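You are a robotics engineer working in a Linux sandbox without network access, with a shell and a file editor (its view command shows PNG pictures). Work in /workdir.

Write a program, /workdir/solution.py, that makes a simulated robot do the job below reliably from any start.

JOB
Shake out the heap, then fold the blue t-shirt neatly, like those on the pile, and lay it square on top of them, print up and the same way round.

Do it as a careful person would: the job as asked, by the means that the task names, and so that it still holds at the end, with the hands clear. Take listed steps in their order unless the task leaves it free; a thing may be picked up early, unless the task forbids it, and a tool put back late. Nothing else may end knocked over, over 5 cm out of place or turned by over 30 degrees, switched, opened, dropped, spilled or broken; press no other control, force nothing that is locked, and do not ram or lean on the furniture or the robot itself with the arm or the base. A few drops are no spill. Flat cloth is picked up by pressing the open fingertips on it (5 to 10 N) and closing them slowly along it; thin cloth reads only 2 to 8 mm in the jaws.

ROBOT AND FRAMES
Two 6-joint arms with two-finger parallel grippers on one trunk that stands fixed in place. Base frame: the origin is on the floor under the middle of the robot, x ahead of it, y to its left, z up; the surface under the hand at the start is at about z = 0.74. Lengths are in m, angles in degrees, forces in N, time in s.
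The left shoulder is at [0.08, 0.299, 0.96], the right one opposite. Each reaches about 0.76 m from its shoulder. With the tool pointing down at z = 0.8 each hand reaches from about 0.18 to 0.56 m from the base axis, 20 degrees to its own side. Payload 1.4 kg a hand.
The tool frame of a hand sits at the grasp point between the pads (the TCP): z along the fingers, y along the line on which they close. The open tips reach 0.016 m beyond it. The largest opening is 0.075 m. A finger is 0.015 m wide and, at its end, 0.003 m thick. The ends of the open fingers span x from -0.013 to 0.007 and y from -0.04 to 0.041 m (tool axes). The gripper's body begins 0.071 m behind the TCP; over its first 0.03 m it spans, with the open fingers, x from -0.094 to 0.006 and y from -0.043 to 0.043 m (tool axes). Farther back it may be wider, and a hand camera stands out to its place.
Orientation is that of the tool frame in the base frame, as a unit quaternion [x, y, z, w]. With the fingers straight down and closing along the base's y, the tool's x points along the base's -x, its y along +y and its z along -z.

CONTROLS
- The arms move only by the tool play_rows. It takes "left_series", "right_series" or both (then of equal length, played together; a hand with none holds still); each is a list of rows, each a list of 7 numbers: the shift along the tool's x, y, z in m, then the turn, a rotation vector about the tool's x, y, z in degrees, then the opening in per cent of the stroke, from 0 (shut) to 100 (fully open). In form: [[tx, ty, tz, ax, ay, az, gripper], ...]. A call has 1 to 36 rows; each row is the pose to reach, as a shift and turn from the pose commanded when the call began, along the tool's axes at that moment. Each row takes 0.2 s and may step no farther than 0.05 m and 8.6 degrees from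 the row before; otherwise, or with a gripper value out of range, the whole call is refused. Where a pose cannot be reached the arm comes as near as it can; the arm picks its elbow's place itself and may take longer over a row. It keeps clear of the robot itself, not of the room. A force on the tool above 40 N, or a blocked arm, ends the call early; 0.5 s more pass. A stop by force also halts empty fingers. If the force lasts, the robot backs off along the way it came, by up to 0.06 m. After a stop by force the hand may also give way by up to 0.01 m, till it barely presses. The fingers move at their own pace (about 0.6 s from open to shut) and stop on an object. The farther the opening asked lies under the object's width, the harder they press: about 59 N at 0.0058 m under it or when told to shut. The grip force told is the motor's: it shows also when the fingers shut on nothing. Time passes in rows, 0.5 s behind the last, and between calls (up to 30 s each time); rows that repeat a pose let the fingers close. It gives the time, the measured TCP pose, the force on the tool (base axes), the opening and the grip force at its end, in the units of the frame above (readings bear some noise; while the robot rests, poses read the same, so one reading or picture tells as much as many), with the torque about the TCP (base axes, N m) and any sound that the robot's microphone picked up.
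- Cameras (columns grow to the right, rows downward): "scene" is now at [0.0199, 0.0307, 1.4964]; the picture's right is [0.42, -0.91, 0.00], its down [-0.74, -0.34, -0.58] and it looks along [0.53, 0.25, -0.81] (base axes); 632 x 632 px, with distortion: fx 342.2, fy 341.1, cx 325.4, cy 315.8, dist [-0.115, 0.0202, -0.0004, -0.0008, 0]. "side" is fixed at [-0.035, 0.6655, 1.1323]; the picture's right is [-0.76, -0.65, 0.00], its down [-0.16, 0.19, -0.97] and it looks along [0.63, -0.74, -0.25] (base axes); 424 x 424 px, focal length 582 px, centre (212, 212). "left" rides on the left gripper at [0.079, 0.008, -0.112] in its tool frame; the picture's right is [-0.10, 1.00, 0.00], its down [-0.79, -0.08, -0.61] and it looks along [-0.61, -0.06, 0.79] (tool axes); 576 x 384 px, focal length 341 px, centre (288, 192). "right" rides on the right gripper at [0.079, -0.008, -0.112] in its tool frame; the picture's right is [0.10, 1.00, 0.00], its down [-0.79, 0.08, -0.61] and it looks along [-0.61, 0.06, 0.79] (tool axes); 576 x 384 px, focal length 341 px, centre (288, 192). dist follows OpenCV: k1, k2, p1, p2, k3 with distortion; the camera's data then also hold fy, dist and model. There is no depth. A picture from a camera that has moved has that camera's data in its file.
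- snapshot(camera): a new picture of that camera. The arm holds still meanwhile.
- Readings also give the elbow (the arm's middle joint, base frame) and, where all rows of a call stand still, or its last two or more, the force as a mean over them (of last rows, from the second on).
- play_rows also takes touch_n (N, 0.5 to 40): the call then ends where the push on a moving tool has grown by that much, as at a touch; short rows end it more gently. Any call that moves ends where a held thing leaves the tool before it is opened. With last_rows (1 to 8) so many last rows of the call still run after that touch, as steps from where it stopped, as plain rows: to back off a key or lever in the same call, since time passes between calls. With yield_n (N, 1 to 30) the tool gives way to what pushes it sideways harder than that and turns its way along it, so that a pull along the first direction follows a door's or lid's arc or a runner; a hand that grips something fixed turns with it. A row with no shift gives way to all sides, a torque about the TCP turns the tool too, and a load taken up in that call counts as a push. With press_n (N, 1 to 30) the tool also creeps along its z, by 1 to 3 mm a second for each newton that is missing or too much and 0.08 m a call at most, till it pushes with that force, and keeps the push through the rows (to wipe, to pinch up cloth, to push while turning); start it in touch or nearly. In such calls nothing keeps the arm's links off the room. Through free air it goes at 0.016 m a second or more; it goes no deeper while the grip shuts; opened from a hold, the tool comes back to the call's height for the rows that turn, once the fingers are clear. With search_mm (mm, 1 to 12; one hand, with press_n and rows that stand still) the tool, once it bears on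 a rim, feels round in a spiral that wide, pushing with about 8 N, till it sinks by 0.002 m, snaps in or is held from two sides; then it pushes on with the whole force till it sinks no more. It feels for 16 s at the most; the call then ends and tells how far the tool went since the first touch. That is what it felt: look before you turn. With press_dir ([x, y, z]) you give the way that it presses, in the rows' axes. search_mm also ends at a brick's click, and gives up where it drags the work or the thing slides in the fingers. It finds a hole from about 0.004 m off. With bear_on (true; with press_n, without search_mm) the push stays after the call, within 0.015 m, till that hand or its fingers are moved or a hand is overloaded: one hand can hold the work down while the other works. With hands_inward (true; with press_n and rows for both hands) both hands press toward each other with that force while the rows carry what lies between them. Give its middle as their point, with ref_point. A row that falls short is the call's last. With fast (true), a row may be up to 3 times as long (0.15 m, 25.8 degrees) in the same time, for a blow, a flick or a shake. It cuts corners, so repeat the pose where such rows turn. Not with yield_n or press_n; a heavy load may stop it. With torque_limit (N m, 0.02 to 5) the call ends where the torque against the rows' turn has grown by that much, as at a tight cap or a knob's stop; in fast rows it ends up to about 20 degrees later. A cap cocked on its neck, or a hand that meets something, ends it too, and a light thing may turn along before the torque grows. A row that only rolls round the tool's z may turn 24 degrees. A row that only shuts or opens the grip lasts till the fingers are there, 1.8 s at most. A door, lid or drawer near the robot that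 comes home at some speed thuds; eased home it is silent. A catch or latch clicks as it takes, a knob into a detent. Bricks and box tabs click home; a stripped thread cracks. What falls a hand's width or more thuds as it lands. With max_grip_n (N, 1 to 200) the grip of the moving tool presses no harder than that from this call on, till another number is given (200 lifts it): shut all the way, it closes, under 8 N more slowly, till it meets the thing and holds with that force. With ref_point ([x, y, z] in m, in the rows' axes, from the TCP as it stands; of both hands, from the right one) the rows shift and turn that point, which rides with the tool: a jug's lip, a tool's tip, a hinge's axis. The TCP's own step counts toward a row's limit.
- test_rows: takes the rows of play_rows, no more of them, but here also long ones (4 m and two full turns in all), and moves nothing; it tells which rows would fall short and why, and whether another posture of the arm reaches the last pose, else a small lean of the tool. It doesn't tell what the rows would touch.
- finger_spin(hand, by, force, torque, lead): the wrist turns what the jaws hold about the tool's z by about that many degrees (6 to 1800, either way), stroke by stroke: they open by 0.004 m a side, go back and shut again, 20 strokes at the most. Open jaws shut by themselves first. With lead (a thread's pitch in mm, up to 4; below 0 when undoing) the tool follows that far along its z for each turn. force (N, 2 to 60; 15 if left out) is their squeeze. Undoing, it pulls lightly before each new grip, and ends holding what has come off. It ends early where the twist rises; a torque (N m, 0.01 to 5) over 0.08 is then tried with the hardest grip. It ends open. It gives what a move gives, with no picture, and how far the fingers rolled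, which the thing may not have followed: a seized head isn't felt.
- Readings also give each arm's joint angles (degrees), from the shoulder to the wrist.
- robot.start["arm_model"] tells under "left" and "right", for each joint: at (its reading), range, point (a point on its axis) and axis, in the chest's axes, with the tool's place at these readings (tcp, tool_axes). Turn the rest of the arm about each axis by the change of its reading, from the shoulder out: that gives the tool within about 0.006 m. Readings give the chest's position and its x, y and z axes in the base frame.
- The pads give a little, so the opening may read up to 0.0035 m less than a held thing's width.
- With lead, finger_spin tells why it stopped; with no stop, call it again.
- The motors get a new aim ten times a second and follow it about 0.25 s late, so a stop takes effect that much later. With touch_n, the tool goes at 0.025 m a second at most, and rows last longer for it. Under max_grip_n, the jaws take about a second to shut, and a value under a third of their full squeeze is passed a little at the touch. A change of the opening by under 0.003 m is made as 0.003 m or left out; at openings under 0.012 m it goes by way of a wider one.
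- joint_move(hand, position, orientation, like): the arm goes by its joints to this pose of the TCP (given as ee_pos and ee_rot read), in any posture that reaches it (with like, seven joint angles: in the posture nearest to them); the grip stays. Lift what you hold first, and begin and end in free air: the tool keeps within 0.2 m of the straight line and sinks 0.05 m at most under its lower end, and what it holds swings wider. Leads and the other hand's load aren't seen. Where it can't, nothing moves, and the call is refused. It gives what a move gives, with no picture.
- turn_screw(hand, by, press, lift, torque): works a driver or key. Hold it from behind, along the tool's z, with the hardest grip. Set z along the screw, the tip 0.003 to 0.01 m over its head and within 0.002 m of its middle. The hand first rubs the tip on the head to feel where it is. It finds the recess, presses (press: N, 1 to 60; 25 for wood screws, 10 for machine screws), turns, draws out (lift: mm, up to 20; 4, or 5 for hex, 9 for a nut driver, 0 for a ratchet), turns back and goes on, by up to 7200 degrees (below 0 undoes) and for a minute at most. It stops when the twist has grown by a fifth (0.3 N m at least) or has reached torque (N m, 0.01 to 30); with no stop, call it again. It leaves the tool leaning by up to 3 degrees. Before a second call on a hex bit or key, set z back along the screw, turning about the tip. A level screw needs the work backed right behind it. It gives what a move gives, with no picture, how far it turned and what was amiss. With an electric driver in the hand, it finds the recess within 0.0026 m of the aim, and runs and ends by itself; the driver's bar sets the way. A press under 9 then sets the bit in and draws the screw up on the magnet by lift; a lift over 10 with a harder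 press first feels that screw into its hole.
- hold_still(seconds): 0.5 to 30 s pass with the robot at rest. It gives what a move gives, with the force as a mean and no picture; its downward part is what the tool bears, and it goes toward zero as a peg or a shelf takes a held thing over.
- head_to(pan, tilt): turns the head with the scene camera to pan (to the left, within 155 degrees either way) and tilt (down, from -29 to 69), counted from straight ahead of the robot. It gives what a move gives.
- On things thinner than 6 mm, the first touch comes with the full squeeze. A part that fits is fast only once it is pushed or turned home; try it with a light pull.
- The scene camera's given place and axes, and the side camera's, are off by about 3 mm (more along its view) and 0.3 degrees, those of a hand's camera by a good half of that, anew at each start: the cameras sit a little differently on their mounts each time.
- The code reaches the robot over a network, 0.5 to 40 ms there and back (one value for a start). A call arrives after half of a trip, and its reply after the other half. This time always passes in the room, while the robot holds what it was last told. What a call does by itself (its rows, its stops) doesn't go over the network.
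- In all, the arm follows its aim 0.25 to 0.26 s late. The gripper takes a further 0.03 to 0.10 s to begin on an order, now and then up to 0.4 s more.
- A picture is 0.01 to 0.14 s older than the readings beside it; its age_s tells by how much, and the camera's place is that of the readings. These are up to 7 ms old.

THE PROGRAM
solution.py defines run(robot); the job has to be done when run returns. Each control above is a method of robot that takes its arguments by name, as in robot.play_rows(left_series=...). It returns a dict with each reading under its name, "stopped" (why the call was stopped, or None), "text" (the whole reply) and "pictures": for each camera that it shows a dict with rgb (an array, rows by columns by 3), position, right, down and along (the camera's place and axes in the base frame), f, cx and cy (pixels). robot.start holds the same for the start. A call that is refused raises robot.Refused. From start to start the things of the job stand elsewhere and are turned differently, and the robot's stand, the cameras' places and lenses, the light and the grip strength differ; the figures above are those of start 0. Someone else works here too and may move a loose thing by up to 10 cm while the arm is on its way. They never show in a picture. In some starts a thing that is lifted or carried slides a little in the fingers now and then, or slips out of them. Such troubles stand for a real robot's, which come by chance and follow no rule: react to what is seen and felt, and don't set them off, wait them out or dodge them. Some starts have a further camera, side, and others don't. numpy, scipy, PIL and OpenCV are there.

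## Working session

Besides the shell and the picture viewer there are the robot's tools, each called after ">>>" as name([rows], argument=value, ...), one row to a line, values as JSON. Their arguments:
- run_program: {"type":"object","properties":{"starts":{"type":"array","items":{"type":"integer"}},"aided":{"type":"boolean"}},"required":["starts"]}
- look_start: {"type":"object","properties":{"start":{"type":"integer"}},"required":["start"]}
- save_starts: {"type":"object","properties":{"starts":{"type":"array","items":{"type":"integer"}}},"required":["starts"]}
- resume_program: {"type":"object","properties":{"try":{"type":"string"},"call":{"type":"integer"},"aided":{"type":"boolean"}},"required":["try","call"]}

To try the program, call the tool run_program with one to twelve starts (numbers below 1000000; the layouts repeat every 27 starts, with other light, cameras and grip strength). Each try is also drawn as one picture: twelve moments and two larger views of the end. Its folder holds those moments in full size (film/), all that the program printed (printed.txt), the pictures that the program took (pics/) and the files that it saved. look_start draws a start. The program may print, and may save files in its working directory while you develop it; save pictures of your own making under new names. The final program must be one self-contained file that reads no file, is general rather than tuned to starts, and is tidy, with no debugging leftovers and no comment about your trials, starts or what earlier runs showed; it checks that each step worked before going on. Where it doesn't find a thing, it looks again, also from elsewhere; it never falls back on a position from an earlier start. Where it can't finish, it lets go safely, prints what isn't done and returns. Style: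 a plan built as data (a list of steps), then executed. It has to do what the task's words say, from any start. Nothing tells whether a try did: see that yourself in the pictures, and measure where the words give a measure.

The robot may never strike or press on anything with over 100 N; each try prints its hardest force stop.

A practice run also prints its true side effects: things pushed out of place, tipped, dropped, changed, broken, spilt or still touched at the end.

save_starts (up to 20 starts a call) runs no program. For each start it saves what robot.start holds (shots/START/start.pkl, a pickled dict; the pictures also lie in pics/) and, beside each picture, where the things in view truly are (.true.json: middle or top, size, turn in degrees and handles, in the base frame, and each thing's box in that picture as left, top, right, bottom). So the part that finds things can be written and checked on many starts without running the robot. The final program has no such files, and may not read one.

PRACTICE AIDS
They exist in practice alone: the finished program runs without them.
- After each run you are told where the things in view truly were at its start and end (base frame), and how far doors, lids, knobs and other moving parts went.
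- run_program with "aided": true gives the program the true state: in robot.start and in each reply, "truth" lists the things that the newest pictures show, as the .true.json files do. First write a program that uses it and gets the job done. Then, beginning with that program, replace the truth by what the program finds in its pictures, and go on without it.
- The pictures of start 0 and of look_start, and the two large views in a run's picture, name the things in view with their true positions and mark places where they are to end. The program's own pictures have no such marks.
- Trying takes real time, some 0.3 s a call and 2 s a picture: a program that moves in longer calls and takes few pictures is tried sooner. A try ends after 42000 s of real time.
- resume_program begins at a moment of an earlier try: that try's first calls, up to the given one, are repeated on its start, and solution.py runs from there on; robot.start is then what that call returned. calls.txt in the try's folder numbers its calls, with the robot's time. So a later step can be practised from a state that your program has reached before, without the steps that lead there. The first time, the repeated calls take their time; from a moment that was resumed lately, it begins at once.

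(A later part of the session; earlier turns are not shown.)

```bash
cd /workdir && sed -n 1,420p dev/p3_job.py
```

```text
# ---------------------------------------------------------------- the job

PARK = {"left": np.array([0.17, 0.55, 0.965, 60, 5, 0]), "right": np.array([0.17, -0.55, 0.965, -60, 5, 0])}
STRIP_WIDTH, PACKET_HEADING, SHOULDER_REACH = 0.21, -6, 0.615
# Rows of the swing that lays the shirt out: place along the shirt, height, and share of the hands' turn.
FLING = [(0.34, 0.54, 0), (0.22, 0.53, 0), (0.1, 0.53, 0), (0.1, 0.515, 0), (0.1, 0.43, 0.03), (0.165, 0.33, 0.16), (0.24, 0.26, 0.3),
         (0.3, 0.2, 0.44), (0.35, 0.145, 0.58), (0.39, 0.095, 0.72), (0.42, 0.055, 0.85), (0.44, 0.028, 0.95), (0.452, 0.012, 1)]
# Waypoints for turning the shirt over by a held line: way still to go, height, and bank of the hands.
TURN_OVER = [(0.44, 0.43, 15), (0.36, 0.35, 15), (0.15, 0.165, 15), (0.06, 0.08, 15), (0.0, 0.012, 15)]
TURN_FOLDED = [(0.4, 0.385, 15), (0.3, 0.29, 15), (0.15, 0.165, 15), (0.06, 0.08, 15), (0.0, 0.012, 15)]
SIDE = {"left": 1, "right": -1}
SCOOP_BANK, SCOOP_SKEW = 62, 40
DRAWS = np.arange(0.04, 0.125, 0.01)


def at_height(pose, z):
    return np.array([*pose[:2], z, *pose[3:]])


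def arm_swing(hand, point):
    return Rotation.from_euler("z", heading(point[:2] - SHOULDER[hand][:2]), degrees=True)


def along_crease(points, angle, height, bank):
    """Poses of hands that face each other and hold a ridge that runs along a heading."""
    return {hand: np.array([*points[hand], TABLE + np.broadcast_to(height, 2)[k], angle + 180 * k, 5, bank * (1 - 2 * k)]) for k, hand in enumerate(HANDS)}


def lying(hand, point, z, angle, bank=SCOOP_BANK):
    """A pose with the fingers pointing along a heading, one above the other."""
    return np.array([*point, z, angle + 90 * SIDE[hand], 0, -bank * SIDE[hand]])


def within_reach(hand, point, reach):
    away = point - SHOULDER[hand][:2]
    return point - max(0, np.linalg.norm(away) - reach) * unit(heading(away))


def roomiest(table, side, angles, on_table, in_reach, nearest=0.24):
    """The placing that best keeps some points on the free table top and others within a hand's reach."""
    x, y, angle = (a.ravel() for a in np.meshgrid(np.arange(0.22, 0.6, 0.008), np.arange(-0.24, 0.56, 0.008), angles))
    cos, sin = np.cos(np.radians(angle)), np.sin(np.radians(angle))

    def placed(point):
        return np.stack([x + point[0] * cos - side * point[1] * sin, y + point[0] * sin + side * point[1] * cos], axis=-1)

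    margins = [table.free.depth(placed(point)) for point in on_table]
    for hand, point, reach in in_reach:
        margins += [reach - np.linalg.norm(placed(point) - SHOULDER[hand][:2], axis=1), placed(point)[:, 0] - nearest]
    best = int(np.argmin(np.exp(-np.array(margins).clip(-0.3) / 0.012).sum(axis=0)))
    log("  station", x[best], y[best], angle[best], np.array(margins)[:, best])  # DEV
    return Placing((x[best], y[best]), angle[best], side)


class Job:
    def __init__(self, robot):
        self.robot, self.arms = robot, Arms(robot)
        self.table = self.spreading = self.flat = self.face_down = self.strip = None
        self.view = self.shirt = self.hem_toward = self.bare_pile = self.sun_due = None
        self.shaken, self.lines, self.layings, self.draws, self.halvings, self.scoops = False, 0, 0, 0, 0, 0
        self.let_go_at, self.errors_seen = [], {hand: [np.zeros(6)] for hand in HANDS}

    # ------------------------------------------------------------ looking

    def picture(self, tag="", camera="scene"):
        reply = self.robot.snapshot(camera=camera)
        log_look(reply, tag)  # DEV
        return reply["pictures"][camera]

    def park(self):
        arms = self.arms
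        hands = [hand for hand in HANDS if distance(arms.pose[hand][:3], PARK[hand][:3]) > 0.02]
        if hands:
            arms.play({hand: [(arms.shifted(hand, up=max(0, 0.88 - arms.pose[hand][2])), None), (PARK[hand], 50)]
                       for hand in hands}, speed=0.55)
        for hand in sorted(arms.unsure):
            arms.anchor(hand)

    def lay_out(self, table):
        """Chooses where to spread the shirt and where to fold it."""
        self.table, self.arms.pile = table, table.pile
        self.spreading = roomiest(
            table, -1, np.arange(70, 135, 3.0),
            [(0, -0.02), (0.54, -0.02), (-0.02, 0.2), (0.57, 0.2), (0.06, 0.39), (0.47, 0.39), (0.6, 0.14)],
            [("right", (0, 0), PINCH_REACH), ("left", (0.54, 0), PINCH_REACH), ("left", (0.14, 0.33), PINCH_REACH),
             ("left", (0.42, 0.33), PINCH_REACH), ("right", (0.1, 0.27), PINCH_REACH), ("right", (0, 0.4), 0.78)])
        self.flat = roomiest(
            table, 1, np.arange(-110, -55, 2.0),
            [(0.04, -0.152), (0.14, -0.18), (LENGTH + 0.015, -HALF_WIDTH), (LENGTH + 0.015, 0), (LENGTH, HALF_WIDTH), CUFF_TOP, CUFF_LOW],
            [("left", (0.44, 0.14), 0.685), ("right", (0.04, -0.12), 0.72), ("right", (0.46, -0.12), 0.5), ("right", (0.48, 0.19), 0.73)])
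        self.strip = roomiest(
            table, 1, np.arange(-100, -40, 2.0),
            [(0, -0.11), (LENGTH - 0.01, 0.17), (LENGTH - 0.01, 0.08), (LENGTH - 0.01, 0), (LENGTH - 0.01, -0.1), (0.13, -0.16)],
            [("right", (0.035, -0.08), 0.66), ("right", (0.45, 0.16), 0.69), ("left", (0.36, 0.075), 0.61), ("left", (0.14, -0.195), 0.6)])
        cuffs = [self.strip.at((0.13, out - 0.272)) for out in DRAWS]
        cramped = sum(cuff[0] < 0.23 or table.top_depth(cuff) < 0.015 for cuff in cuffs[:-1])
        hem_room = table.free.depth(self.strip.at((LENGTH + 0.015, DRAWS[cramped] + CREASE)))
        self.face_down = self.strip.moved(np.clip(hem_room, -0.035, 0), DRAWS[cramped])
        log("  pile", table.pile)  # DEV

    def look(self):
        """Takes the hands out of the way and looks for the shirt, and whether the pile is where it was."""
        self.park()
        self.view, self.shirt = self.picture(), None
        pile = self.table.find_pile(self.view) if self.sun_due is None else None
        if pile and distance(pile[0], self.table.pile[0]) > 0.015:
            self.lay_out(Table(self.view))
        elif pile:
            self.table.pile = pile
        shirt = self.table.shirt(self.view, TABLE)
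        if shirt and shirt.area > 0.068:
            self.shirt = self.table.shirt(self.view, TABLE + 0.0007 / shirt.area)
        elif shirt and (shirt.area > 0.03 or not self.grown_pile()):
            self.shirt = self.table.shirt(self.view, TABLE + THICKNESS, THICKNESS) or shirt

    # ------------------------------------------------------------ holding cloth

    def spot(self, hand, target):
        """The place nearest to a target where a hand can pinch the shirt."""
        shirt = self.shirt
        inside = np.clip(shirt.depth(target) - CELL, 0.006, 0.016) if shirt.depth(target) > 0.008 else 0.016
        points = shirt.points[(shirt.field[shirt.mask] > inside) & (self.table.top_depth(shirt.points) > 0.016)]
        out_of_reach = (np.linalg.norm(points - SHOULDER[hand][:2], axis=1) > PINCH_REACH + 0.01) | (points[:, 0] < 0.21)
        return points[np.argmin(np.linalg.norm(points - target, axis=1) + out_of_reach)]

    def grips(self, points, leans=None, errors=None, level=TABLE, turn=0):
        """Poses in which the hands can pinch at these points, or None."""
        wishes = {}
        for hand, point in points.items():
            away = point - SHOULDER[hand][:2]
            far, press = max(0.0, np.linalg.norm(away) - 0.42), np.interp(np.linalg.norm(away), (0.16, 0.3, 0.42, 0.72), (0.005, 0.012, 0.012, 0.03))
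            wishes[hand] = facing(hand, point - (0.004 + 0.2 * far**2) * unit(heading(away)), level - press)
            if leans:
                wishes[hand][3:5] = leans[hand]
            x, y, z = errors[hand] if errors else self.expected_error(hand, point)[:3]
            wishes[hand][:4] -= [x, y, max(0.6 * z, -0.005), math.copysign(turn, wishes[hand][3] - heading(away) + SIDE[hand])]
        poses, gap = self.arms.resolved(wishes)
        log("  grips", points, poses, round(gap, 3))  # DEV
        in_reach = all(distance(poses[hand][:2], wishes[hand][:2]) < 0.02 for hand in poses)
        return poses if in_reach and gap > 0.015 and min(map(self.table.top_depth, points.values())) > 0.012 else None

    def sight(self, poses, z=0.79):
        """Holds the hands over these poses; returns how far their cameras show them to be from their readings."""
        if poses is None:
            raise Trouble("the cloth is out of reach")
        self.arms.play({hand: [(at_height(poses[hand], z + up), 50) for up in (0.06, 0.02, 0)] + [(None, None)] for hand in poses}, speed=0.5)
        return {hand: self.sighted_error(hand, self.shirt.marks) for hand in poses}

    def expected_error(self, hand, point):
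        """Shift and turn by which a hand's reading is likely to be off over a point, from the errors seen so far."""
        return arm_swing(hand, point).apply(np.median(self.errors_seen[hand], axis=0).reshape(2, 3)).ravel()

    def sighted_error(self, hand, marks):
        tip = self.arms.position(hand)
        error = reading_error(self.picture("sight", hand), tip, marks, self.expected_error(hand, tip))
        self.errors_seen[hand].append(arm_swing(hand, tip).inv().apply(error.reshape(2, 3)).ravel())
        return error[:3]

    def pinch(self, points, leans=None, errors=None, level=TABLE, two_layers=()):
        """Presses the open fingertips on the cloth and closes them along it; a hand that catches too little tries farther in."""
        arms, middle = self.arms, self.shirt.points.mean(axis=0)
        for attempt in range(3):
            poses = self.grips(points, leans, errors, level, turn=attempt * (12 if leans else 35))
            if poses is None:
                raise Trouble("the cloth is out of reach")
            if any(arms.pose[hand][2] > level + 0.06 for hand in poses):
                arms.play({hand: [(at_height(pose, level + up), 50) for up in (0.11, 0.07)] for hand, pose in poses.items()}, speed=0.5)
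            elif attempt:
                arms.play({hand: [(at_height(arms.pose[hand], level + 0.04), 50)] for hand in poses})
            arms.play({hand: [(at_height(pose, max(level + up, pose[2] - 0.005 * attempt)), 50 + 15 * attempt) for up in (0.05, 0.03, 0.01, -0.003, -0.1)]
                       + [(None, None), (None, 0)] for hand, pose in poses.items()})
            points = {hand: point + 0.014 * unit(heading(middle - point)) for hand, point in points.items()
                      if not arms.holds(hand) or hand in two_layers and arms.width(hand) < TWO_LAYERS}
            if not points:
                return
            log("  MISS", list(points))  # DEV
            for hand in points: self.picture("missed", hand)  # DEV
        raise Trouble("the fingers catch no cloth")

    def pinch_exactly(self, points, leans=None, two_layers=()):
        errors = self.sight(self.grips(points, leans))
        self.pinch(points, leans, errors, two_layers=two_layers)
        for hand in points: self.picture("pinched", hand)  # DEV
        return errors

    def scoop(self, edges, inward, skew, bite, thickness):
        """Slides each hand's lower finger inward under a point of an edge, pointing askew to its way, and grips all layers.

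        Returns the height at which each hand feels the table.
        """
        def play(rows, speed=0.225):
            arms.play({hand: [(lying(hand, edges[hand] + way * unit(inward[hand]) - errors[hand][:2], level[hand] + height, inward[hand] + skew * SIDE[hand]), opening)
                              for way, height, opening in rows] for hand in edges}, speed)

        arms, errors = self.arms, {hand: self.expected_error(hand, edges[hand])[:3] for hand in edges}
        level = {hand: TABLE - errors[hand][2] for hand in edges}
        play([(-0.016, 0.12, 60)], speed=0.5)
        play([(-0.016, height, 60) for height in (0.065, 0.048, 0.036, 0.028, 0.022, 0.018)])
        self.touch_down(list(edges))
        level = {hand: arms.position(hand)[2] - 0.023 for hand in edges}
        try:
            play([(share * bite, 0.008, 60) for share in (-0.1, 0.15, 0.4, 0.65, 0.9, 0.9)]
                 + [(bite, height, opening) for height, opening in ((0.008, 50), (0.006, 30), (0.002, 10), (-0.002, 0), (-0.002, 0))])
            if min(map(arms.width, edges)) < thickness:
                self.picture("scooped")  # DEV
                raise Trouble("the fingers do not catch all layers")
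        except Trouble:
            for hand in edges:
                self.slip_out(hand, inward[hand] + 180, 0.004)
            raise
        return level

    def touch_down(self, hands):
        """Lowers each hand step by step till it sinks no more."""
        arms = self.arms
        for _ in range(5):
            heights = {hand: arms.position(hand)[2] for hand in hands}
            arms.play({hand: [(arms.shifted(hand, up=-0.007), None)] for hand in hands})
            hands = [hand for hand in hands if arms.position(hand)[2] < heights[hand] - 0.003]
            if not hands:
                return

    def lift_off(self, hand, rise):
        """Raises a hand step by step till it is read that much higher."""
        arms = self.arms
        goal = arms.position(hand)[2] + rise
        for _ in range(6):
            z = max(goal, arms.pose[hand][2] + goal - arms.position(hand)[2] + 0.002)
            arms.play({hand: [(at_height(arms.pose[hand], z), None)]})
            if arms.position(hand)[2] > goal - 0.003:
                return

    def slip_out(self, hand, angle, rise):
        """Raises the fingers that scooped an edge, opens them and draws them out along a heading."""
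        self.lift_off(hand, rise)
        way = (0, 0), (0, 0), (0.005, 0.002), (0.025, 0.005), (0.055, 0.012), (0.07, 0.055)
        self.arms.play({hand: [(self.arms.shifted(hand, out * unit(angle), up), 30) for out, up in way]})

    def check_hold(self, hands):
        for hand in hands:
            if not self.arms.holds(hand):
                raise Trouble(f"the {hand} hand has lost the cloth")

    def release(self, hands, press=0.0):
        """Opens the fingers, smoothing the pinched cloth out if they press on it, and draws them off it."""
        arms = self.arms
        self.let_go_at = [arms.position(hand)[:2] for hand in hands]
        arms.play({hand: [(arms.shifted(hand, up=-press), None), (None, 50), (arms.shifted(hand, back=0.025), None),
                          (arms.shifted(hand, up=0.025, back=0.045), None)] for hand in hands})

    def brush_off(self, angle, way):
        """Opens the fingers at the end of a fold and goes on along a heading, so that the edge falls that way."""
        arms = self.arms
        arms.play({hand: [(None, 40)] + [(arms.shifted(hand, ahead * unit(angle), up), None) for ahead, up in way] for hand in HANDS})

    def comb(self, frame, length, error):
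        """Passes the open left hand just above the folded cloth, along a frame up to its origin, so that a raised edge falls flat."""
        def over(along, height):
            return np.array([*frame.at((along, 0)), TABLE + height, frame.angle, 30, 0]) - [*error, 0, 0, 0]

        arms = self.arms
        arms.play({"right": [(arms.shifted("right", up=0.07), None), (PARK["right"], 50)]}, speed=0.55)
        arms.play({"left": [(over(along, height), 90) for along, height in ((-length / 2, 0.09), (-length, 0.08), (-length, 0.034))]})
        height = 0.027 + arms.pose["left"][2] - arms.position("left")[2]
        arms.play({"left": [(over(along, height + up), None) for along, up in ((0.01 - length, 0), (0, 0), (0.004, 0.06))]}, speed=0.15)

    def stroke(self, frame, level):
        """Passes the shut right hand outward over the right half of the folded shirt, first high and then low, so that it settles."""
        def over(along, out, height):
            point = within_reach("right", frame.at((along, out)), 0.755)
            return lying("right", point, level + height, heading(point - SHOULDER["right"][:2])), 0

        arms = self.arms
        for height, along in itertools.product((0.042, 0.031), (0.075, 0.0)):
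            arms.play({"right": [over(along, 0.01, 0.11)]}, speed=0.5)
            arms.play({"right": [over(along, 0.01, 0.06), over(along, 0.01, height - 0.006)]}, speed=0.15)
            height += arms.pose["right"][2] - arms.position("right")[2]
            arms.play({"right": [over(along, -out, height) for out in (0.03, 0.06, 0.09, 0.12)] + [over(along, -0.13, 0.11)]}, speed=0.1)

    def shake(self, hands):
        arms = self.arms
        arms.play({hand: [(arms.shifted(hand, up=-0.09), None), (arms.pose[hand], None)] * 2 + [(None, None)] for hand in hands}, speed=0.65)
        self.check_hold(hands)

    def carry(self, stages, speed):
        self.arms.play({hand: [(stage[hand], None) for stage in stages] for hand in stages[0]}, speed=speed)

    def catch_up(self, down=0.0):
        """Moves the hands on by what they trail their commands along the table, then lowers them."""
        arms = self.arms
        lag = {hand: (arms.pose[hand][:2] - arms.position(hand)[:2]).clip(-0.02, 0.02) for hand in HANDS}
        self.carry([{hand: arms.pose[hand] + [*lag[hand], -drop, 0, 0, 0] for hand in HANDS} for drop in sorted({0, down})], speed=0.1)

    def lay_line(self):
        """Lifts the shirt with the left hand, shakes it and lays it down at full length, the held point to the right."""
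        def over(along, z, tilt):
            return {"left": facing("left", self.spreading.at((along, 0.14)), z, tilt)}

        lift = max(0.0, 0.87 - self.arms.pose["left"][2])
        self.carry([{"left": self.arms.shifted("left", up=lift)}, over(0.46, 1.36, 80)], speed=0.5)
        self.shake(["left"])
        self.carry([over(0.58, 1.33, 80), over(0.01, 0.765, 10)], speed=0.33)
        self.release(["left"])
        self.hem_toward, self.layings, self.lines = None, 0, self.lines + 1

    def lay_across(self, ends):
        """Lifts the shirt by two ends, pulls it taut, shakes it and draws it over the table toward the robot."""
        def across(out=0.22, z=1.2, tilt=70):
            start = max(0.0, (0.5 - span) / 2)
            return {hand: facing(hand, self.spreading.at((along, out)), z, tilt) for hand, along in zip(HANDS, (start + span, start))}

        arms = self.arms
        self.pinch(ends)
        span = min(0.5, distance(*map(arms.position, HANDS)) - 0.01)
        self.carry([{hand: arms.shifted(hand, up=0.1) for hand in HANDS}, across()], speed=0.4)
        for _ in range(4):
            self.check_hold(HANDS)
            slack = slack_between(self.picture("held"), *map(arms.position, HANDS))
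            log("  span %.3f slack %.3f" % (span, slack))  # DEV
            if slack < 0.002 or span >= 0.56:
                break
            span = min(0.56, span + float(np.clip(slack, 0.01, 0.12)))
            self.carry([across()], speed=0.225)
            if slack < 0.02:
                break
        self.shake(HANDS)
        hang = TABLE + (0.35 if span > 0.45 else 0.43)
        self.carry([across(0.44, hang + 0.06, 80), across(0.43, hang - 0.02, 75), across(0.0, TABLE + 0.145, 35), across(0.0, 0.752, 8)], speed=0.3)
        self.release(HANDS)
        self.hem_toward = self.spreading.angle - 90

    def lay_by_hem(self, corners):
        """Lifts the shirt by its hem, shakes it, swings it out and draws it flat over the folding place."""
        def place(down, height, tilt=8, towards=self.flat.angle, yaws=None):
            return {hand: facing(hand, to_base(self.flat.at((down, 0)), towards, (0, side * span / 2)), TABLE + height, tilt,
                                 yaws and yaws[hand]) for hand, side in zip(HANDS, (1, -1))}

        def swung(down, height, share):
            return {hand: np.append(pose[:3], (first[hand] + share * (last[hand] - first[hand]))[3:])
                    for hand, pose in place(down, height).items()}

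        arms = self.arms
        self.layings += 1
        self.pinch_exactly(corners)
        across = arms.position("left") - arms.position("right")
        span, towards = np.linalg.norm(across), wrap(heading(across) - 90)
        untwisted = {hand: arms.pose[hand][3] + self.flat.angle - towards for hand in HANDS}
        first, last = arms.resolved(place(*FLING[2][:2], 80))[0], arms.resolved(place(*FLING[-1][:2], yaws=untwisted))[0]
        turning = np.linspace(towards, self.flat.angle, 2 + int(abs(towards - self.flat.angle) / 30))[:-1]
        self.carry([{hand: arms.shifted(hand, up=0.1) for hand in HANDS}] + [place(0.3, 0.54, 70, angle) for angle in turning]
                   + [swung(*FLING[0])], speed=0.4)
        self.shake(HANDS)
        self.carry([swung(*row) for row in FLING[1:]], speed=0.7)
        self.check_hold(HANDS)
        self.release(HANDS, press=0.018)
        self.hem_toward = self.flat.angle

    def turn_over(self, shoulder, hem, line, path, two_layers=()):
        """Lifts the flat shirt along a line from its near shoulder to its hem and lays it down with that line on the far side."""
        def place(frame, out, height, bank):
            return along_crease({"left": frame.at((0.03, out)), "right": frame.at((0.03 + span, out))}, frame.angle, height, bank)

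        arms, angle = self.arms, heading(hem - shoulder)
        self.pinch_exactly({"left": self.spot("left", shoulder), "right": self.spot("right", hem)}, {"left": (angle, 5), "right": (angle + 180, 5)}, two_layers)
        shoulder, hem = (arms.position(hand)[:2] for hand in HANDS)
        span, angle = distance(shoulder, hem) + 0.02, heading(hem - shoulder)
        stages = [place(line, -way, height, bank) for way, height, bank in path]
        self.carry([place(Placing(shoulder - 0.034 * unit(angle), angle), 0.01, 0.1, 10), stages[0]], speed=0.3)
        self.check_hold(HANDS)
        self.picture("draping")  # DEV
        self.carry(stages[1:], speed=0.2)
        self.check_hold(HANDS)
        self.release(HANDS, press=0.008)
        self.hem_toward = self.flat.angle

    # ------------------------------------------------------------ choosing where to hold

    def reachable(self, tips):
        points = {hand: self.spot(hand, tip) for hand, tip in tips.items()}
        return points if all(distance(tips[hand], points[hand]) < 0.025 for hand in tips) and self.grips(points) else None

    def hem_grips(self):
        """Points in the corners of the hem, or None."""
        shirt = self.shirt
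        if self.hem_toward is None or shirt.area < 0.08:
            return None
        misfit, body = BODY.fit(shirt, self.hem_toward)
        log("  body misfit %.4f area %.3f" % (misfit, shirt.area), body.at((LENGTH, 0)), body.angle)  # DEV
        tips = {hand: shirt.tip_near(body.at((LENGTH, SIDE[hand] * HALF_WIDTH))) for hand in HANDS}
        return self.reachable(tips) if misfit < 0.0052 else None

    def cuff_grips(self):
        """Points at the ends of the two sleeves, when one shows at the far end and the other was just let go; or None."""
        cuff = self.hem_toward == self.spreading.angle - 90 and self.shirt.far_cuff(self.hem_toward)
        if not cuff:
            return None
        ends = (self.let_go_at[0], cuff[0]) if cuff[1] > 0 else (cuff[0], self.let_go_at[1])
        points = self.reachable({hand: self.shirt.tip_near(end + 0.2 * (end - np.mean(ends, axis=0))) for hand, end in zip(HANDS, ends)})
        return points if points and distance(*points.values()) > 0.3 else None

    def loose_end(self):
        """Where to take the shirt next: mostly the end that hung lowest, now and then another one, so that no state keeps coming back."""
        if self.hem_toward == self.spreading.angle - 90:
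            turns = (-90 if self.lines % 3 else -40, 0, 90)
        else:
            turns = (0, -90, 90) if self.hem_toward is None else (60, -60)
        points = next(filter(None, (self.reachable({"left": self.shirt.tip_toward(self.spreading.angle + turn)}) for turn in turns)), None)
        return points["left"] if points else self.spot("left", self.spreading.at((0.35, 0.15)))

    def shoulders(self, strip):
        """Points in the upper corners of the strip."""
        return {hand: self.shirt.inside_top(strip, strip.own(point)[1], 0.016) for hand, point in self.shirt.inside_edges(strip, 0.04, 0.022).items()}

    def grown_pile(self):
        """The pile with the cloth that has been added to it, or None."""
        stack = self.sun_due is not None and self.table.stack(self.view)
        return stack if stack and area(stack.mask & (self.bare_pile.field < -0.004)) > 0.001 else None
```

```bash
cd /workdir && sed -n 421,900p dev/p3_job.py
```

```text
    def follow(self, template, guess):
        """Where a part of the shirt's outline has got to, seen past the arms that hold it."""
        shirt = self.table.shirt(self.picture("drawn"), TABLE + 0.007, behind_arms=True)
        if shirt is None:
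            raise Trouble("the shirt is not in sight")
        return template.follow(shirt, guess)[1]

    # ------------------------------------------------------------ checks: each returns what the next step needs, or nothing

    def tolerance(self):
        """How far a measured size or edge may be off. It widens a little with each folding, as a camera may err to one side."""
        return 0.022 + 0.002 * min(self.halvings, 4)

    def sees_things(self):
        return self.table and (self.shirt or self.grown_pile())

    def lies_beside_pile(self):
        return self.shirt and self.sun_due is None and self.grips({"left": self.spot("left", SHOULDER["left"][:2])})

    def is_shaken(self):
        return self.shaken and self.lies_beside_pile()

    def shows_hem(self):
        worth_it = self.layings < 5 and self.shirt.area > 0.132 if self.hem_toward == self.flat.angle else self.layings < 2
        return worth_it and self.hem_grips()

    def lies_flat(self):
        if self.shirt.sun is None and 0 < self.layings < 6 and self.shirt.area > 0.143:
            return NEAR_PART.fit(self.shirt, self.flat.angle)[1]
        return self.lies_on_back()

    def lies_on_back(self):
        shirt = self.shirt
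        if not self.layings or shirt.sun_area < 0.005 or shirt.area < 0.11:
            return None
        misfit, body = NEAR_PART.fit(shirt, self.flat.angle)
        collar = shirt.collar(body)
        log("  flat misfit %.4f area %.3f sun %.4f" % (misfit, shirt.area, shirt.sun_area), body.origin, body.angle, body.own(shirt.sun))  # DEV
        if collar is None or misfit > 0.007 or distance(body.own(shirt.sun), SUN) > 0.03 or distance(collar, shirt.sun) < 0.135:
            return None
        shoulder = Placing(shirt.sun, heading(shirt.sun - collar)).at((0.028 - SUN[0], -0.005 - CREASE))
        log("  shoulder depth %.3f" % shirt.depth(shoulder))  # DEV
        return (shoulder, body.at((LENGTH, -0.02 - CREASE))) if shirt.depth(shoulder) > -0.012 else None

    def has_one_side_in(self):
        shirt = self.shirt
        if shirt.sun is not None or not 0.12 < shirt.area < 0.155:
            return None
        misfit, body = ONE_SIDE.fit(shirt, self.face_down.angle)
        collar = shirt.collar(body)
        log("  one side misfit %.4f area %.3f" % (misfit, shirt.area), body.origin, body.angle, collar is not None and body.own(collar))  # DEV
        return body if misfit < 0.0056 and collar is not None and abs(body.own(collar)[1]) < 0.023 else None

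    def is_strip(self):
        shirt = self.shirt
        middle, angle, size = shirt.box(self.strip.angle)
        strip = Placing(middle, angle).moved(-size[0] / 2, 0)
        collar = shirt.collar(strip)
        log("  strip", strip.origin, angle, size, "fill %.2f" % (shirt.area / size.prod()), collar is not None and strip.own(collar))  # DEV
        neat = np.all(np.abs(size - (LENGTH, STRIP_WIDTH)) < (0.025, 0.02)) and shirt.area > 0.88 * size.prod()
        return (strip, size[0]) if neat and shirt.sun is None and (collar is None or abs(strip.own(collar)[1]) < 0.028) else None

    def strip_is_near(self):
        found = self.is_strip()
        return found if found and distance(self.shoulders(found[0])["right"], SHOULDER["right"][:2]) < SHOULDER_REACH + 0.025 + 0.02 * self.draws else None

    def is_packet(self):
        shirt = self.shirt
        if shirt.sun_area < 0.0042:
            return None
        middle, angle, size = shirt.box(heading(shirt.points.mean(axis=0) - shirt.sun))
        packet = Placing(middle, angle)
        sticking_out = (np.abs(packet.own(shirt.outline)) - size / 2).max()
        log("  packet", middle, angle, size, "fill %.2f out %.3f" % (shirt.area / size.prod(), sticking_out), packet.own(shirt.sun))  # DEV
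        neat = np.all(np.abs(size - FOLDED) < self.tolerance()) and shirt.area > 0.86 * size.prod() and sticking_out < 0.015
        return (packet, size) if neat and abs(packet.own(shirt.sun)[1]) < 0.025 else None

    def packet_points_away(self):
        found = self.is_packet()
        return found if found and abs(found[0].angle - PACKET_HEADING) < 20 else None

    def lies_on_pile(self):
        stack = not self.shirt and self.grown_pile()
        if not stack or not 0.0042 < stack.sun_area < 0.008:
            return False
        added = stack.outline[self.bare_pile.depth(stack.outline) < -0.006]
        overhang = (np.abs(to_local(*self.table.pile, added)) - FOLDED / 2).max(initial=0)
        log("  stack overhang %.3f sun %.4f added %.4f" % (overhang, stack.sun_area, area(stack.mask & (self.bare_pile.field < -0.004))), to_local(self.sun_due, self.table.pile[1], stack.sun))  # DEV
        return max(overhang, *np.abs(to_local(self.sun_due, self.table.pile[1], stack.sun)) + 0.004) < self.tolerance()

    # ------------------------------------------------------------ steps

    def survey(self, _):
        """Turns the head till it sees table, pile and shirt."""
        self.park()
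        for pan, tilt in ((3, 55), (15, 50), (-15, 52), (0, 45), (0, 65)):
            self.robot.head_to(pan=pan, tilt=tilt)
            view = self.picture("survey")
            try:
                self.lay_out(Table(view))
            except Trouble:
                continue
            if self.table.shirt(view, TABLE):
                return
        raise Trouble("the pile and the shirt are not both in sight")

    def fetch(self, _):
        """Lifts the shirt with the right hand, off the pile if it lies there, and puts it down in front of the robot."""
        if self.shirt:
            self.pinch({"right": self.spot("right", self.shirt.points.mean(axis=0))})
        else:
            self.shirt, pile = self.table.stack(self.view), Placing(*self.table.pile)
            middle = pile.at(pile.own(self.shirt.points.mean(axis=0)).clip(-0.04, 0.04))
            self.pinch({"right": within_reach("right", middle, 0.62)}, level=PILE_TOP + 0.002)
        self.carry([{"right": self.arms.shifted("right", up=0.2)}]
                   + [{"right": facing("right", self.spreading.at((along, 0.12)), z, tilt)} for along, z, tilt in ((0.1, 1.3, 80), (0.3, 1.25, 80), (0.3, 0.79, 10))], speed=0.3)
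        self.check_hold(["right"])
        self.release(["right"])
        self.sun_due, self.shaken = None, False

    def shake_out(self, _):
        """Lifts the heap by its near edge, shakes it and lays it down in a line."""
        shirt = self.shirt
        self.pinch({"left": self.spot("left", shirt.tip_toward(heading(SHOULDER["left"][:2] / 2 - shirt.points.mean(axis=0))))})
        self.lay_line()
        self.shaken = True

    def spread(self, _):
        """Lays the shirt out by its cuffs, or else by two ends that lie far apart."""
        ends = self.cuff_grips()
        if not ends:
            self.pinch({"left": self.loose_end()})
            self.lay_line()
            LOG["tag"] = "line"  # DEV
            self.look()
            if not self.shirt:
                raise Trouble("the shirt is not in sight")
            ends = {hand: self.spot(hand, self.shirt.tip_toward(self.spreading.angle + turn)) for hand, turn in zip(HANDS, (0, 180))}
        if distance(*ends.values()) > 0.3:
            self.lay_across(ends)

    def turn_on_back(self, body):
        self.layings += 1
        self.turn_over(*body.at([(0.065, -0.185), (LENGTH, -0.15)]), self.flat.moved(0, 0.2), TURN_OVER)

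    def fold_far_side(self, crease):
        """Lifts the shirt along a crease, so that the side beyond it falls behind, and lays it on its face."""
        self.turn_over(*crease, self.face_down.moved(0, CREASE), TURN_FOLDED, two_layers=["right"])
        self.hem_toward, self.layings, self.draws, self.scoops = None, 0, 0, 0

    def fold_near_side(self, body):
        """Takes the near cuff and hem corner, draws the shirt closer by them and turns that side over onto the back."""
        def stage(frame, own, height, bank):
            return along_crease({hand: frame.at(own[k]) - errors[hand][:2] for k, hand in enumerate(HANDS)}, frame.angle, height, bank)

        arms, shirt = self.arms, self.shirt
        points = {"left": self.spot("left", shirt.tip_toward(body.angle - 100)),
                  "right": self.spot("right", shirt.tip_near(body.at((LENGTH + 0.01, -HALF_WIDTH - 0.01))))}
        own = np.array([body.own(points[hand]) for hand in HANDS])
        log("  own", own.ravel())  # DEV
        own[1, 0] = max(own[1, 0], LENGTH - 0.018)
        errors = self.pinch_exactly(points, {"left": (body.angle, 5), "right": (body.angle + 180, 5)})
        goal = self.strip.moved(self.strip.own(body.origin)[0] / 2, max(0, 0.225 - self.strip.at(own[0])[0]))
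        self.carry([{hand: at_height(arms.pose[hand], TABLE + 0.014) for hand in HANDS}, stage(goal, own, 0.018, -10),
                    stage(goal, own, (0.1, 0.018), -10), stage(goal, own + [[0, 0.02], [0, 0]], (0.09, 0.018), -10)], speed=0.15)
        far_edge = [body.own(shirt.inside_edges(body, along, 0.002)["left"])[1] for along in (0.1, 0.41)]
        body = self.follow(shirt.template(body, (-1, -0.04)), goal.moved(0, -0.015))
        first = np.array([body.own((arms.position(hand) + errors[hand])[:2]) for hand in HANDS])
        flat = np.array([[first[0, 0], own[0, 1]], first[1]])
        last = flat * [1, -1] + np.outer(np.subtract(far_edge, STRIP_WIDTH), [0, 2]) + [[0.012, -0.002], [0.0, 0.004]]
        last[1, 1] = max(last[1, 1], first[1, 1] + 0.08)  # a narrower flap springs back
        log("  drawn", body.origin, body.angle, first.ravel(), last.ravel())  # DEV
        self.carry([stage(body, (first + last) / 2 + cos * (first - last) / 2, 0.016 + np.array([1 if cos > 0 else sin, sin]) * (0.006 + 0.3 * (last - flat)[:, 1]), 12 * cos - 22)
                    for cos, sin in map(unit, range(30, 181, 30))], speed=0.15)
        self.catch_up()
        self.check_hold(HANDS)
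        self.picture("draped")  # DEV
        self.brush_off(body.angle + 90, [(0.015, 0.012), (0.04, 0.02), (0.05, 0.06)])

    def draw_closer(self, found):
        """Swings the strip's upper end toward the robot, so that the right hand reaches its near shoulder."""
        def swung(point, turn):
            return to_base(pivot, turn, point - pivot)

        strip, length = found
        self.draws += 1
        pivot, point, shoulder = strip.at((length - 0.08, 0)), self.shirt.inside_edges(strip, 0.075, 0.01)["right"], self.shoulders(strip)["right"]
        turn = next((turn for turn in range(3, 20) if swung(point, turn)[0] < 0.26
                     or distance(swung(shoulder, turn), SHOULDER["right"][:2]) < SHOULDER_REACH), 20)
        self.pinch_exactly({"left": point}, {"left": (strip.angle + 90, 5)})
        first = self.arms.pose["left"]
        last = first + [*(swung(point, turn + 2) - point), 0, turn, 0, 0]
        self.carry([{"left": at_height(pose, TABLE + 0.012)} for pose in (first, last, last)], speed=0.1)
        self.release(["left"], press=0.015)

    def fold_in_half(self, found):
        """Takes the shoulders, draws the strip taut by them and lays them on the corners of the hem."""
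        arms, shirt, (strip, length) = self.arms, self.shirt, found
        self.halvings += 1
        angle, shoulders, draw = strip.angle, self.shoulders(strip), 0.05 * unit(strip.angle + 180)
        log("  shoulders", shoulders)  # DEV
        leans = {"left": (angle + 65, 25), "right": (angle + 100, 15)}
        last_errors = self.sight(self.grips(shirt.inside_edges(strip, length - 0.115, 0.03), leans))
        errors = self.pinch_exactly(shoulders, {"left": (angle + 65, 3), "right": (angle + 122, 20)})
        first = {hand: arms.pose[hand] + [*draw, 0, 0, 0, 0] for hand in HANDS}
        self.carry([{hand: at_height(poses[hand], TABLE + 0.022 - errors[hand][2]) for hand in HANDS} for poses in (arms.pose, first)], speed=0.15)
        drawn = self.follow(shirt.template(strip, (0.185, -1)), strip.moved(-0.05, 0))
        hem = drawn.moved(length - 0.002, strip.own(sum(shirt.inside_edges(strip, length - 0.05, 0).values()) / 2)[1])
        held = {hand: (arms.position(hand) + errors[hand])[:2] for hand in HANDS}
        log("  hem", hem.origin, hem.angle, [hem.own(held[hand]) for hand in HANDS], [strip.own(shoulders[hand]) for hand in HANDS])  # DEV
        middle = (hem.own(sum(held.values()) / 2) + strip.own(sum(shoulders.values()) / 2))[1] / 2 - 0.003
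        span = max(distance(*held.values()), distance(*shoulders.values())) + 0.008
        landing = {hand: hem.at((0.004 * SIDE[hand] - 0.003 - strip.own(shoulders[hand])[0], middle + SIDE[hand] * span / 2)) for hand in HANDS}
        last = {hand: np.array([*landing[hand] - last_errors[hand][:2], 0, *leans[hand], bank]) for hand, bank in zip(HANDS, (0, 30))}
        self.carry([{hand: at_height(first[hand] + share * (last[hand] - first[hand]), TABLE + height - last_errors[hand][2]) for hand in HANDS}
                    for share, height in ((0.1, 0.1), (0.3, 0.16), (0.5, 0.17), (0.7, 0.135), (0.9, 0.07), (1, 0.022))], speed=0.2)
        self.catch_up()
        self.check_hold(HANDS)
        self.picture("draped")  # DEV
        self.brush_off(hem.angle, [(0.015, 0.008), (0.055, 0.014), (0.06, 0.06)])
        self.picture("draped")  # DEV
        self.comb(hem.moved(0.015, 0), 0.11, last_errors["left"])

    def turn_packet(self, found):
        """Draws the folded shirt round by a corner of its fold till the collar points away."""
        arms, (packet, size) = self.arms, found
        self.scoop({"left": packet.at((-size[0] / 2, size[1] / 2 - 0.04))}, {"left": packet.angle + 15}, 0, 0.028, ONE_LAYER)
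        start, pivot, turn = arms.pose["left"][:2], packet.at((-0.02, -0.115)), PACKET_HEADING - packet.angle
        self.carry([{"left": lying("left", to_base(pivot, share * turn, start - pivot), TABLE + 0.02, packet.angle + 15 + share * turn, SCOOP_BANK - 42 * share)}
                    for share in np.linspace(0, 1, 5)], speed=0.15)
        self.picture("draped")  # DEV
        self.slip_out("left", PACKET_HEADING + 180, 0.004)

    def lay_on_pile(self, found):
        """Lifts the folded shirt by its sides, next to the collar, and draws it onto the pile."""
        def inward(frame, skew=SCOOP_SKEW):
            return {hand: frame.angle + (skew - 90) * SIDE[hand] for hand in HANDS}

        def stage(frame, height, laid, bank=SCOOP_BANK, lifted=1.0):
            """Poses that have the fold at a frame's origin and so high over the table, with a share of the shirt laid down."""
            poses = {}
            for hand, (length, out) in held.items():
                point = frame.at((laid * length - (1 - laid) * 0.037, out))
                z = felt[hand] + height + 0.018 + (length - 0.003) * (1 - laid**1.4)
                poses[hand] = lying(hand, point, z, inward(frame)[hand], bank)
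                if hand not in flat:  # stretched out, this hand points away from its shoulder and curls its edge inward
                    curl = max(0.0, frame.angle - heading(point - SHOULDER[hand][:2])) * laid
                    point = within_reach(hand, to_base(point, frame.angle, (-0.014 * laid, 0.04 * laid)), 0.757)
                    poses[hand] = blend(poses[hand], facing(hand, point, z + 0.03 * laid, 80 - 20 * laid) + [0, 0, 0, 12 + curl / 2, 0, -1 - curl], lifted)
            return poses

        arms, (packet, size), rise = self.arms, found, PILE_TOP - TABLE
        start, goal = packet.moved(-size[0] / 2, 0), Placing(*self.table.pile).moved(-size[0] / 2, 0)
        flat = HANDS if distance(goal.at((0.175, -0.09)), SHOULDER["right"][:2]) < 0.68 else HANDS[:1]
        again, self.scoops = min(self.scoops, 3), self.scoops + 1
        edges = self.shirt.inside_edges(start, min(0.175, 0.405 - size[0]) - 0.01 * again, 0)
        felt = self.scoop(edges, inward(start, 0), SCOOP_SKEW, 0.04 + 0.005 * again, ALL_LAYERS - 0.0006 * again)
        self.carry([{hand: at_height(arms.shifted(hand, 0.02 * unit(start.angle + 90 * SIDE[hand])), felt[hand] + 0.016) for hand in HANDS}] * 2, speed=0.2)
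        sun = start.own(self.shirt.sun)
        start = start.moved(*start.own(sun_near(self.picture("scooped"), self.shirt.sun, TABLE + THICKNESS)) - sun)
        held = {hand: start.own(arms.position(hand)[:2]) for hand in HANDS}
        aim = goal.moved(-0.003, 0.009) if "right" in flat else goal.moved(0.001, 0.005)
        log("  held", held, "sun", sun, felt)  # DEV
        self.carry([stage(start, 0, laid, lifted=1 - laid) for laid in (1, 0.7, 0.4)] + [stage(start.moved(0.09, 0), rise + 0.03, 0)], speed=0.2)
        self.bare_pile, self.sun_due = self.table.stack(self.view), goal.at(sun)
        self.carry([stage(start.moved(0.09, 0).toward(aim, share), rise + 0.03, 0) for share in (0.33, 0.67, 0.9, 1, 1)], speed=0.2)
        for tolerance in (0.011, 0.015, math.inf):
            self.check_hold(HANDS)
            self.picture("hanging")  # DEV
            self.carry([stage(aim, rise + 0.012 * laid, laid, SCOOP_BANK + 12 * laid) for laid in np.linspace(0, 1, 7)], speed=0.18)
            self.catch_up()
            self.carry([{hand: arms.shifted(hand, up=-0.025) for hand in flat}], speed=0.1)
            self.touch_down(flat)
            off = goal.own(sun_near(self.picture("placed held"), self.sun_due, PILE_TOP + THICKNESS)) - sun
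            log("  off", (off * 1000).round())  # DEV
            self.side_look("placed held")  # DEV
            if np.abs(off).max() < tolerance:
                break
            self.carry([{hand: arms.shifted(hand, up=0.04) for hand in HANDS}] + [stage(aim, rise + 0.025, laid) for laid in (0.7, 0.4, 0.1)], speed=0.2)
            aim = aim.moved(*-0.8 * off.clip(-0.03, 0.03))
            self.carry([stage(aim, rise + 0.03, 0)] * 3, speed=0.2)
        if "right" not in flat:
            arms.play({"right": [(None, 70)] * 2 + [(facing("right", within_reach("right", arms.pose["right"][:2] + out * unit(goal.angle - 70), 0.775), PILE_TOP + up, 80), None)
                                                  for out, up in ((0.04, 0.11), (0.06, 0.17))]}, speed=0.15)
            self.picture("placed held")  # DEV
        for hand in reversed(flat):
            self.slip_out(hand, goal.angle + 90 * SIDE[hand], 0.012)
            self.picture("placed held")  # DEV
        self.side_look("placed held")  # DEV
        if "right" not in flat:
            self.park()
            self.picture("placed held")  # DEV
            self.stroke(Placing(*self.table.pile), felt["right"] + rise)

    def side_look(self, tag):  # DEV
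        try: log_look(self.robot.snapshot(camera="side"), tag)  # DEV
        except self.robot.Refused: pass  # DEV

    def let_go(self):
        """Lowers whatever is held onto the table, opens the hands and takes them clear."""
        arms = self.arms
        for _ in range(4):
            try:
                empty = [hand for hand in HANDS if arms.opening[hand] < 10 and not arms.holds(hand)]
                if empty:
                    arms.play({hand: [(None, 50)] for hand in empty})
                holding = [hand for hand in HANDS if arms.holds(hand)]
                if self.spreading and any(arms.pose[hand][2] > 0.82 for hand in holding):
                    self.carry([{hand: facing(hand, self.spreading.at((0.4 if hand == "left" else 0.12, 0.1)), 0.78) for hand in holding}], speed=0.3)
                if holding:
                    self.release(holding)
                    self.hem_toward = None
                return self.park()
            except (Trouble, self.robot.Refused):
                continue


# Each step: its name, its action, the check that shows it done, and how often it may be tried in a row.
PLAN = [
    ("find the pile and the shirt", Job.survey, Job.sees_things, 3),
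    ("bring the shirt in front of the robot", Job.fetch, Job.lies_beside_pile, 5),
    ("shake out the heap", Job.shake_out, Job.is_shaken, 5),
    ("spread the shirt", Job.spread, Job.shows_hem, 40),
    ("swing it out flat", Job.lay_by_hem, Job.lies_flat, 5),
    ("turn it on its back", Job.turn_on_back, Job.lies_on_back, 3),
    ("fold its far side in", Job.fold_far_side, Job.has_one_side_in, 3),
    ("fold its near side in", Job.fold_near_side, Job.is_strip, 3),
    ("draw it closer", Job.draw_closer, Job.strip_is_near, 4),
    ("fold it in half", Job.fold_in_half, Job.is_packet, 3),
    ("turn it round", Job.turn_packet, Job.packet_points_away, 4),
    ("lay it on the pile", Job.lay_on_pile, Job.lies_on_pile, 5),
]
ON_TABLE, FRESH_START, MOST_ACTIONS = range(1, len(PLAN) - 1), 3, 90


def next_step(job, tried):
    """The step that follows the last one whose result is in view, and what that one's check has found."""
    def check(step):
        return (step not in ON_TABLE or job.shirt and job.sun_due is None) and PLAN[step][2](job)

    step, found = next(((step + 1, found) for step in range(tried, -1, -1) if (found := check(step))), (0, None))
    if step == tried + 1 and step in ON_TABLE and (ahead := check(step)):
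        return step + 1, ahead
    return step, found


def run(robot):
    robot = Counting(robot)  # DEV
    job, step, found, tries = Job(robot), 0, None, 0
    LOG["job"] = job  # DEV
    for _ in range(MOST_ACTIONS):
        name, action, _, most_tries = PLAN[step]
        log("STEP", name, "t", job.arms.reading["time"])  # DEV
        try:
            action(job, found)
        except (Trouble, robot.Refused) as trouble:
            print(f"Could not {name}: {trouble}.")
            log("TROUBLE", trouble)  # DEV
        job.let_go()
        LOG["tag"] = TAGS[step]  # DEV
        if job.table:
            job.look()
        if step == 0 and robot.start["time"] > 0: step = resume(job)  # DEV
        tried, (step, found) = step, next_step(job, step)
        if step == len(PLAN):
            return
        tries = tries + 1 if step == tried else 0
        if tries == most_tries:
            if step <= FRESH_START:
                break
            step, found, tries = FRESH_START, None, 0
    print(f"Not done: {', '.join(name for name, *_ in PLAN[step:])}.")
```

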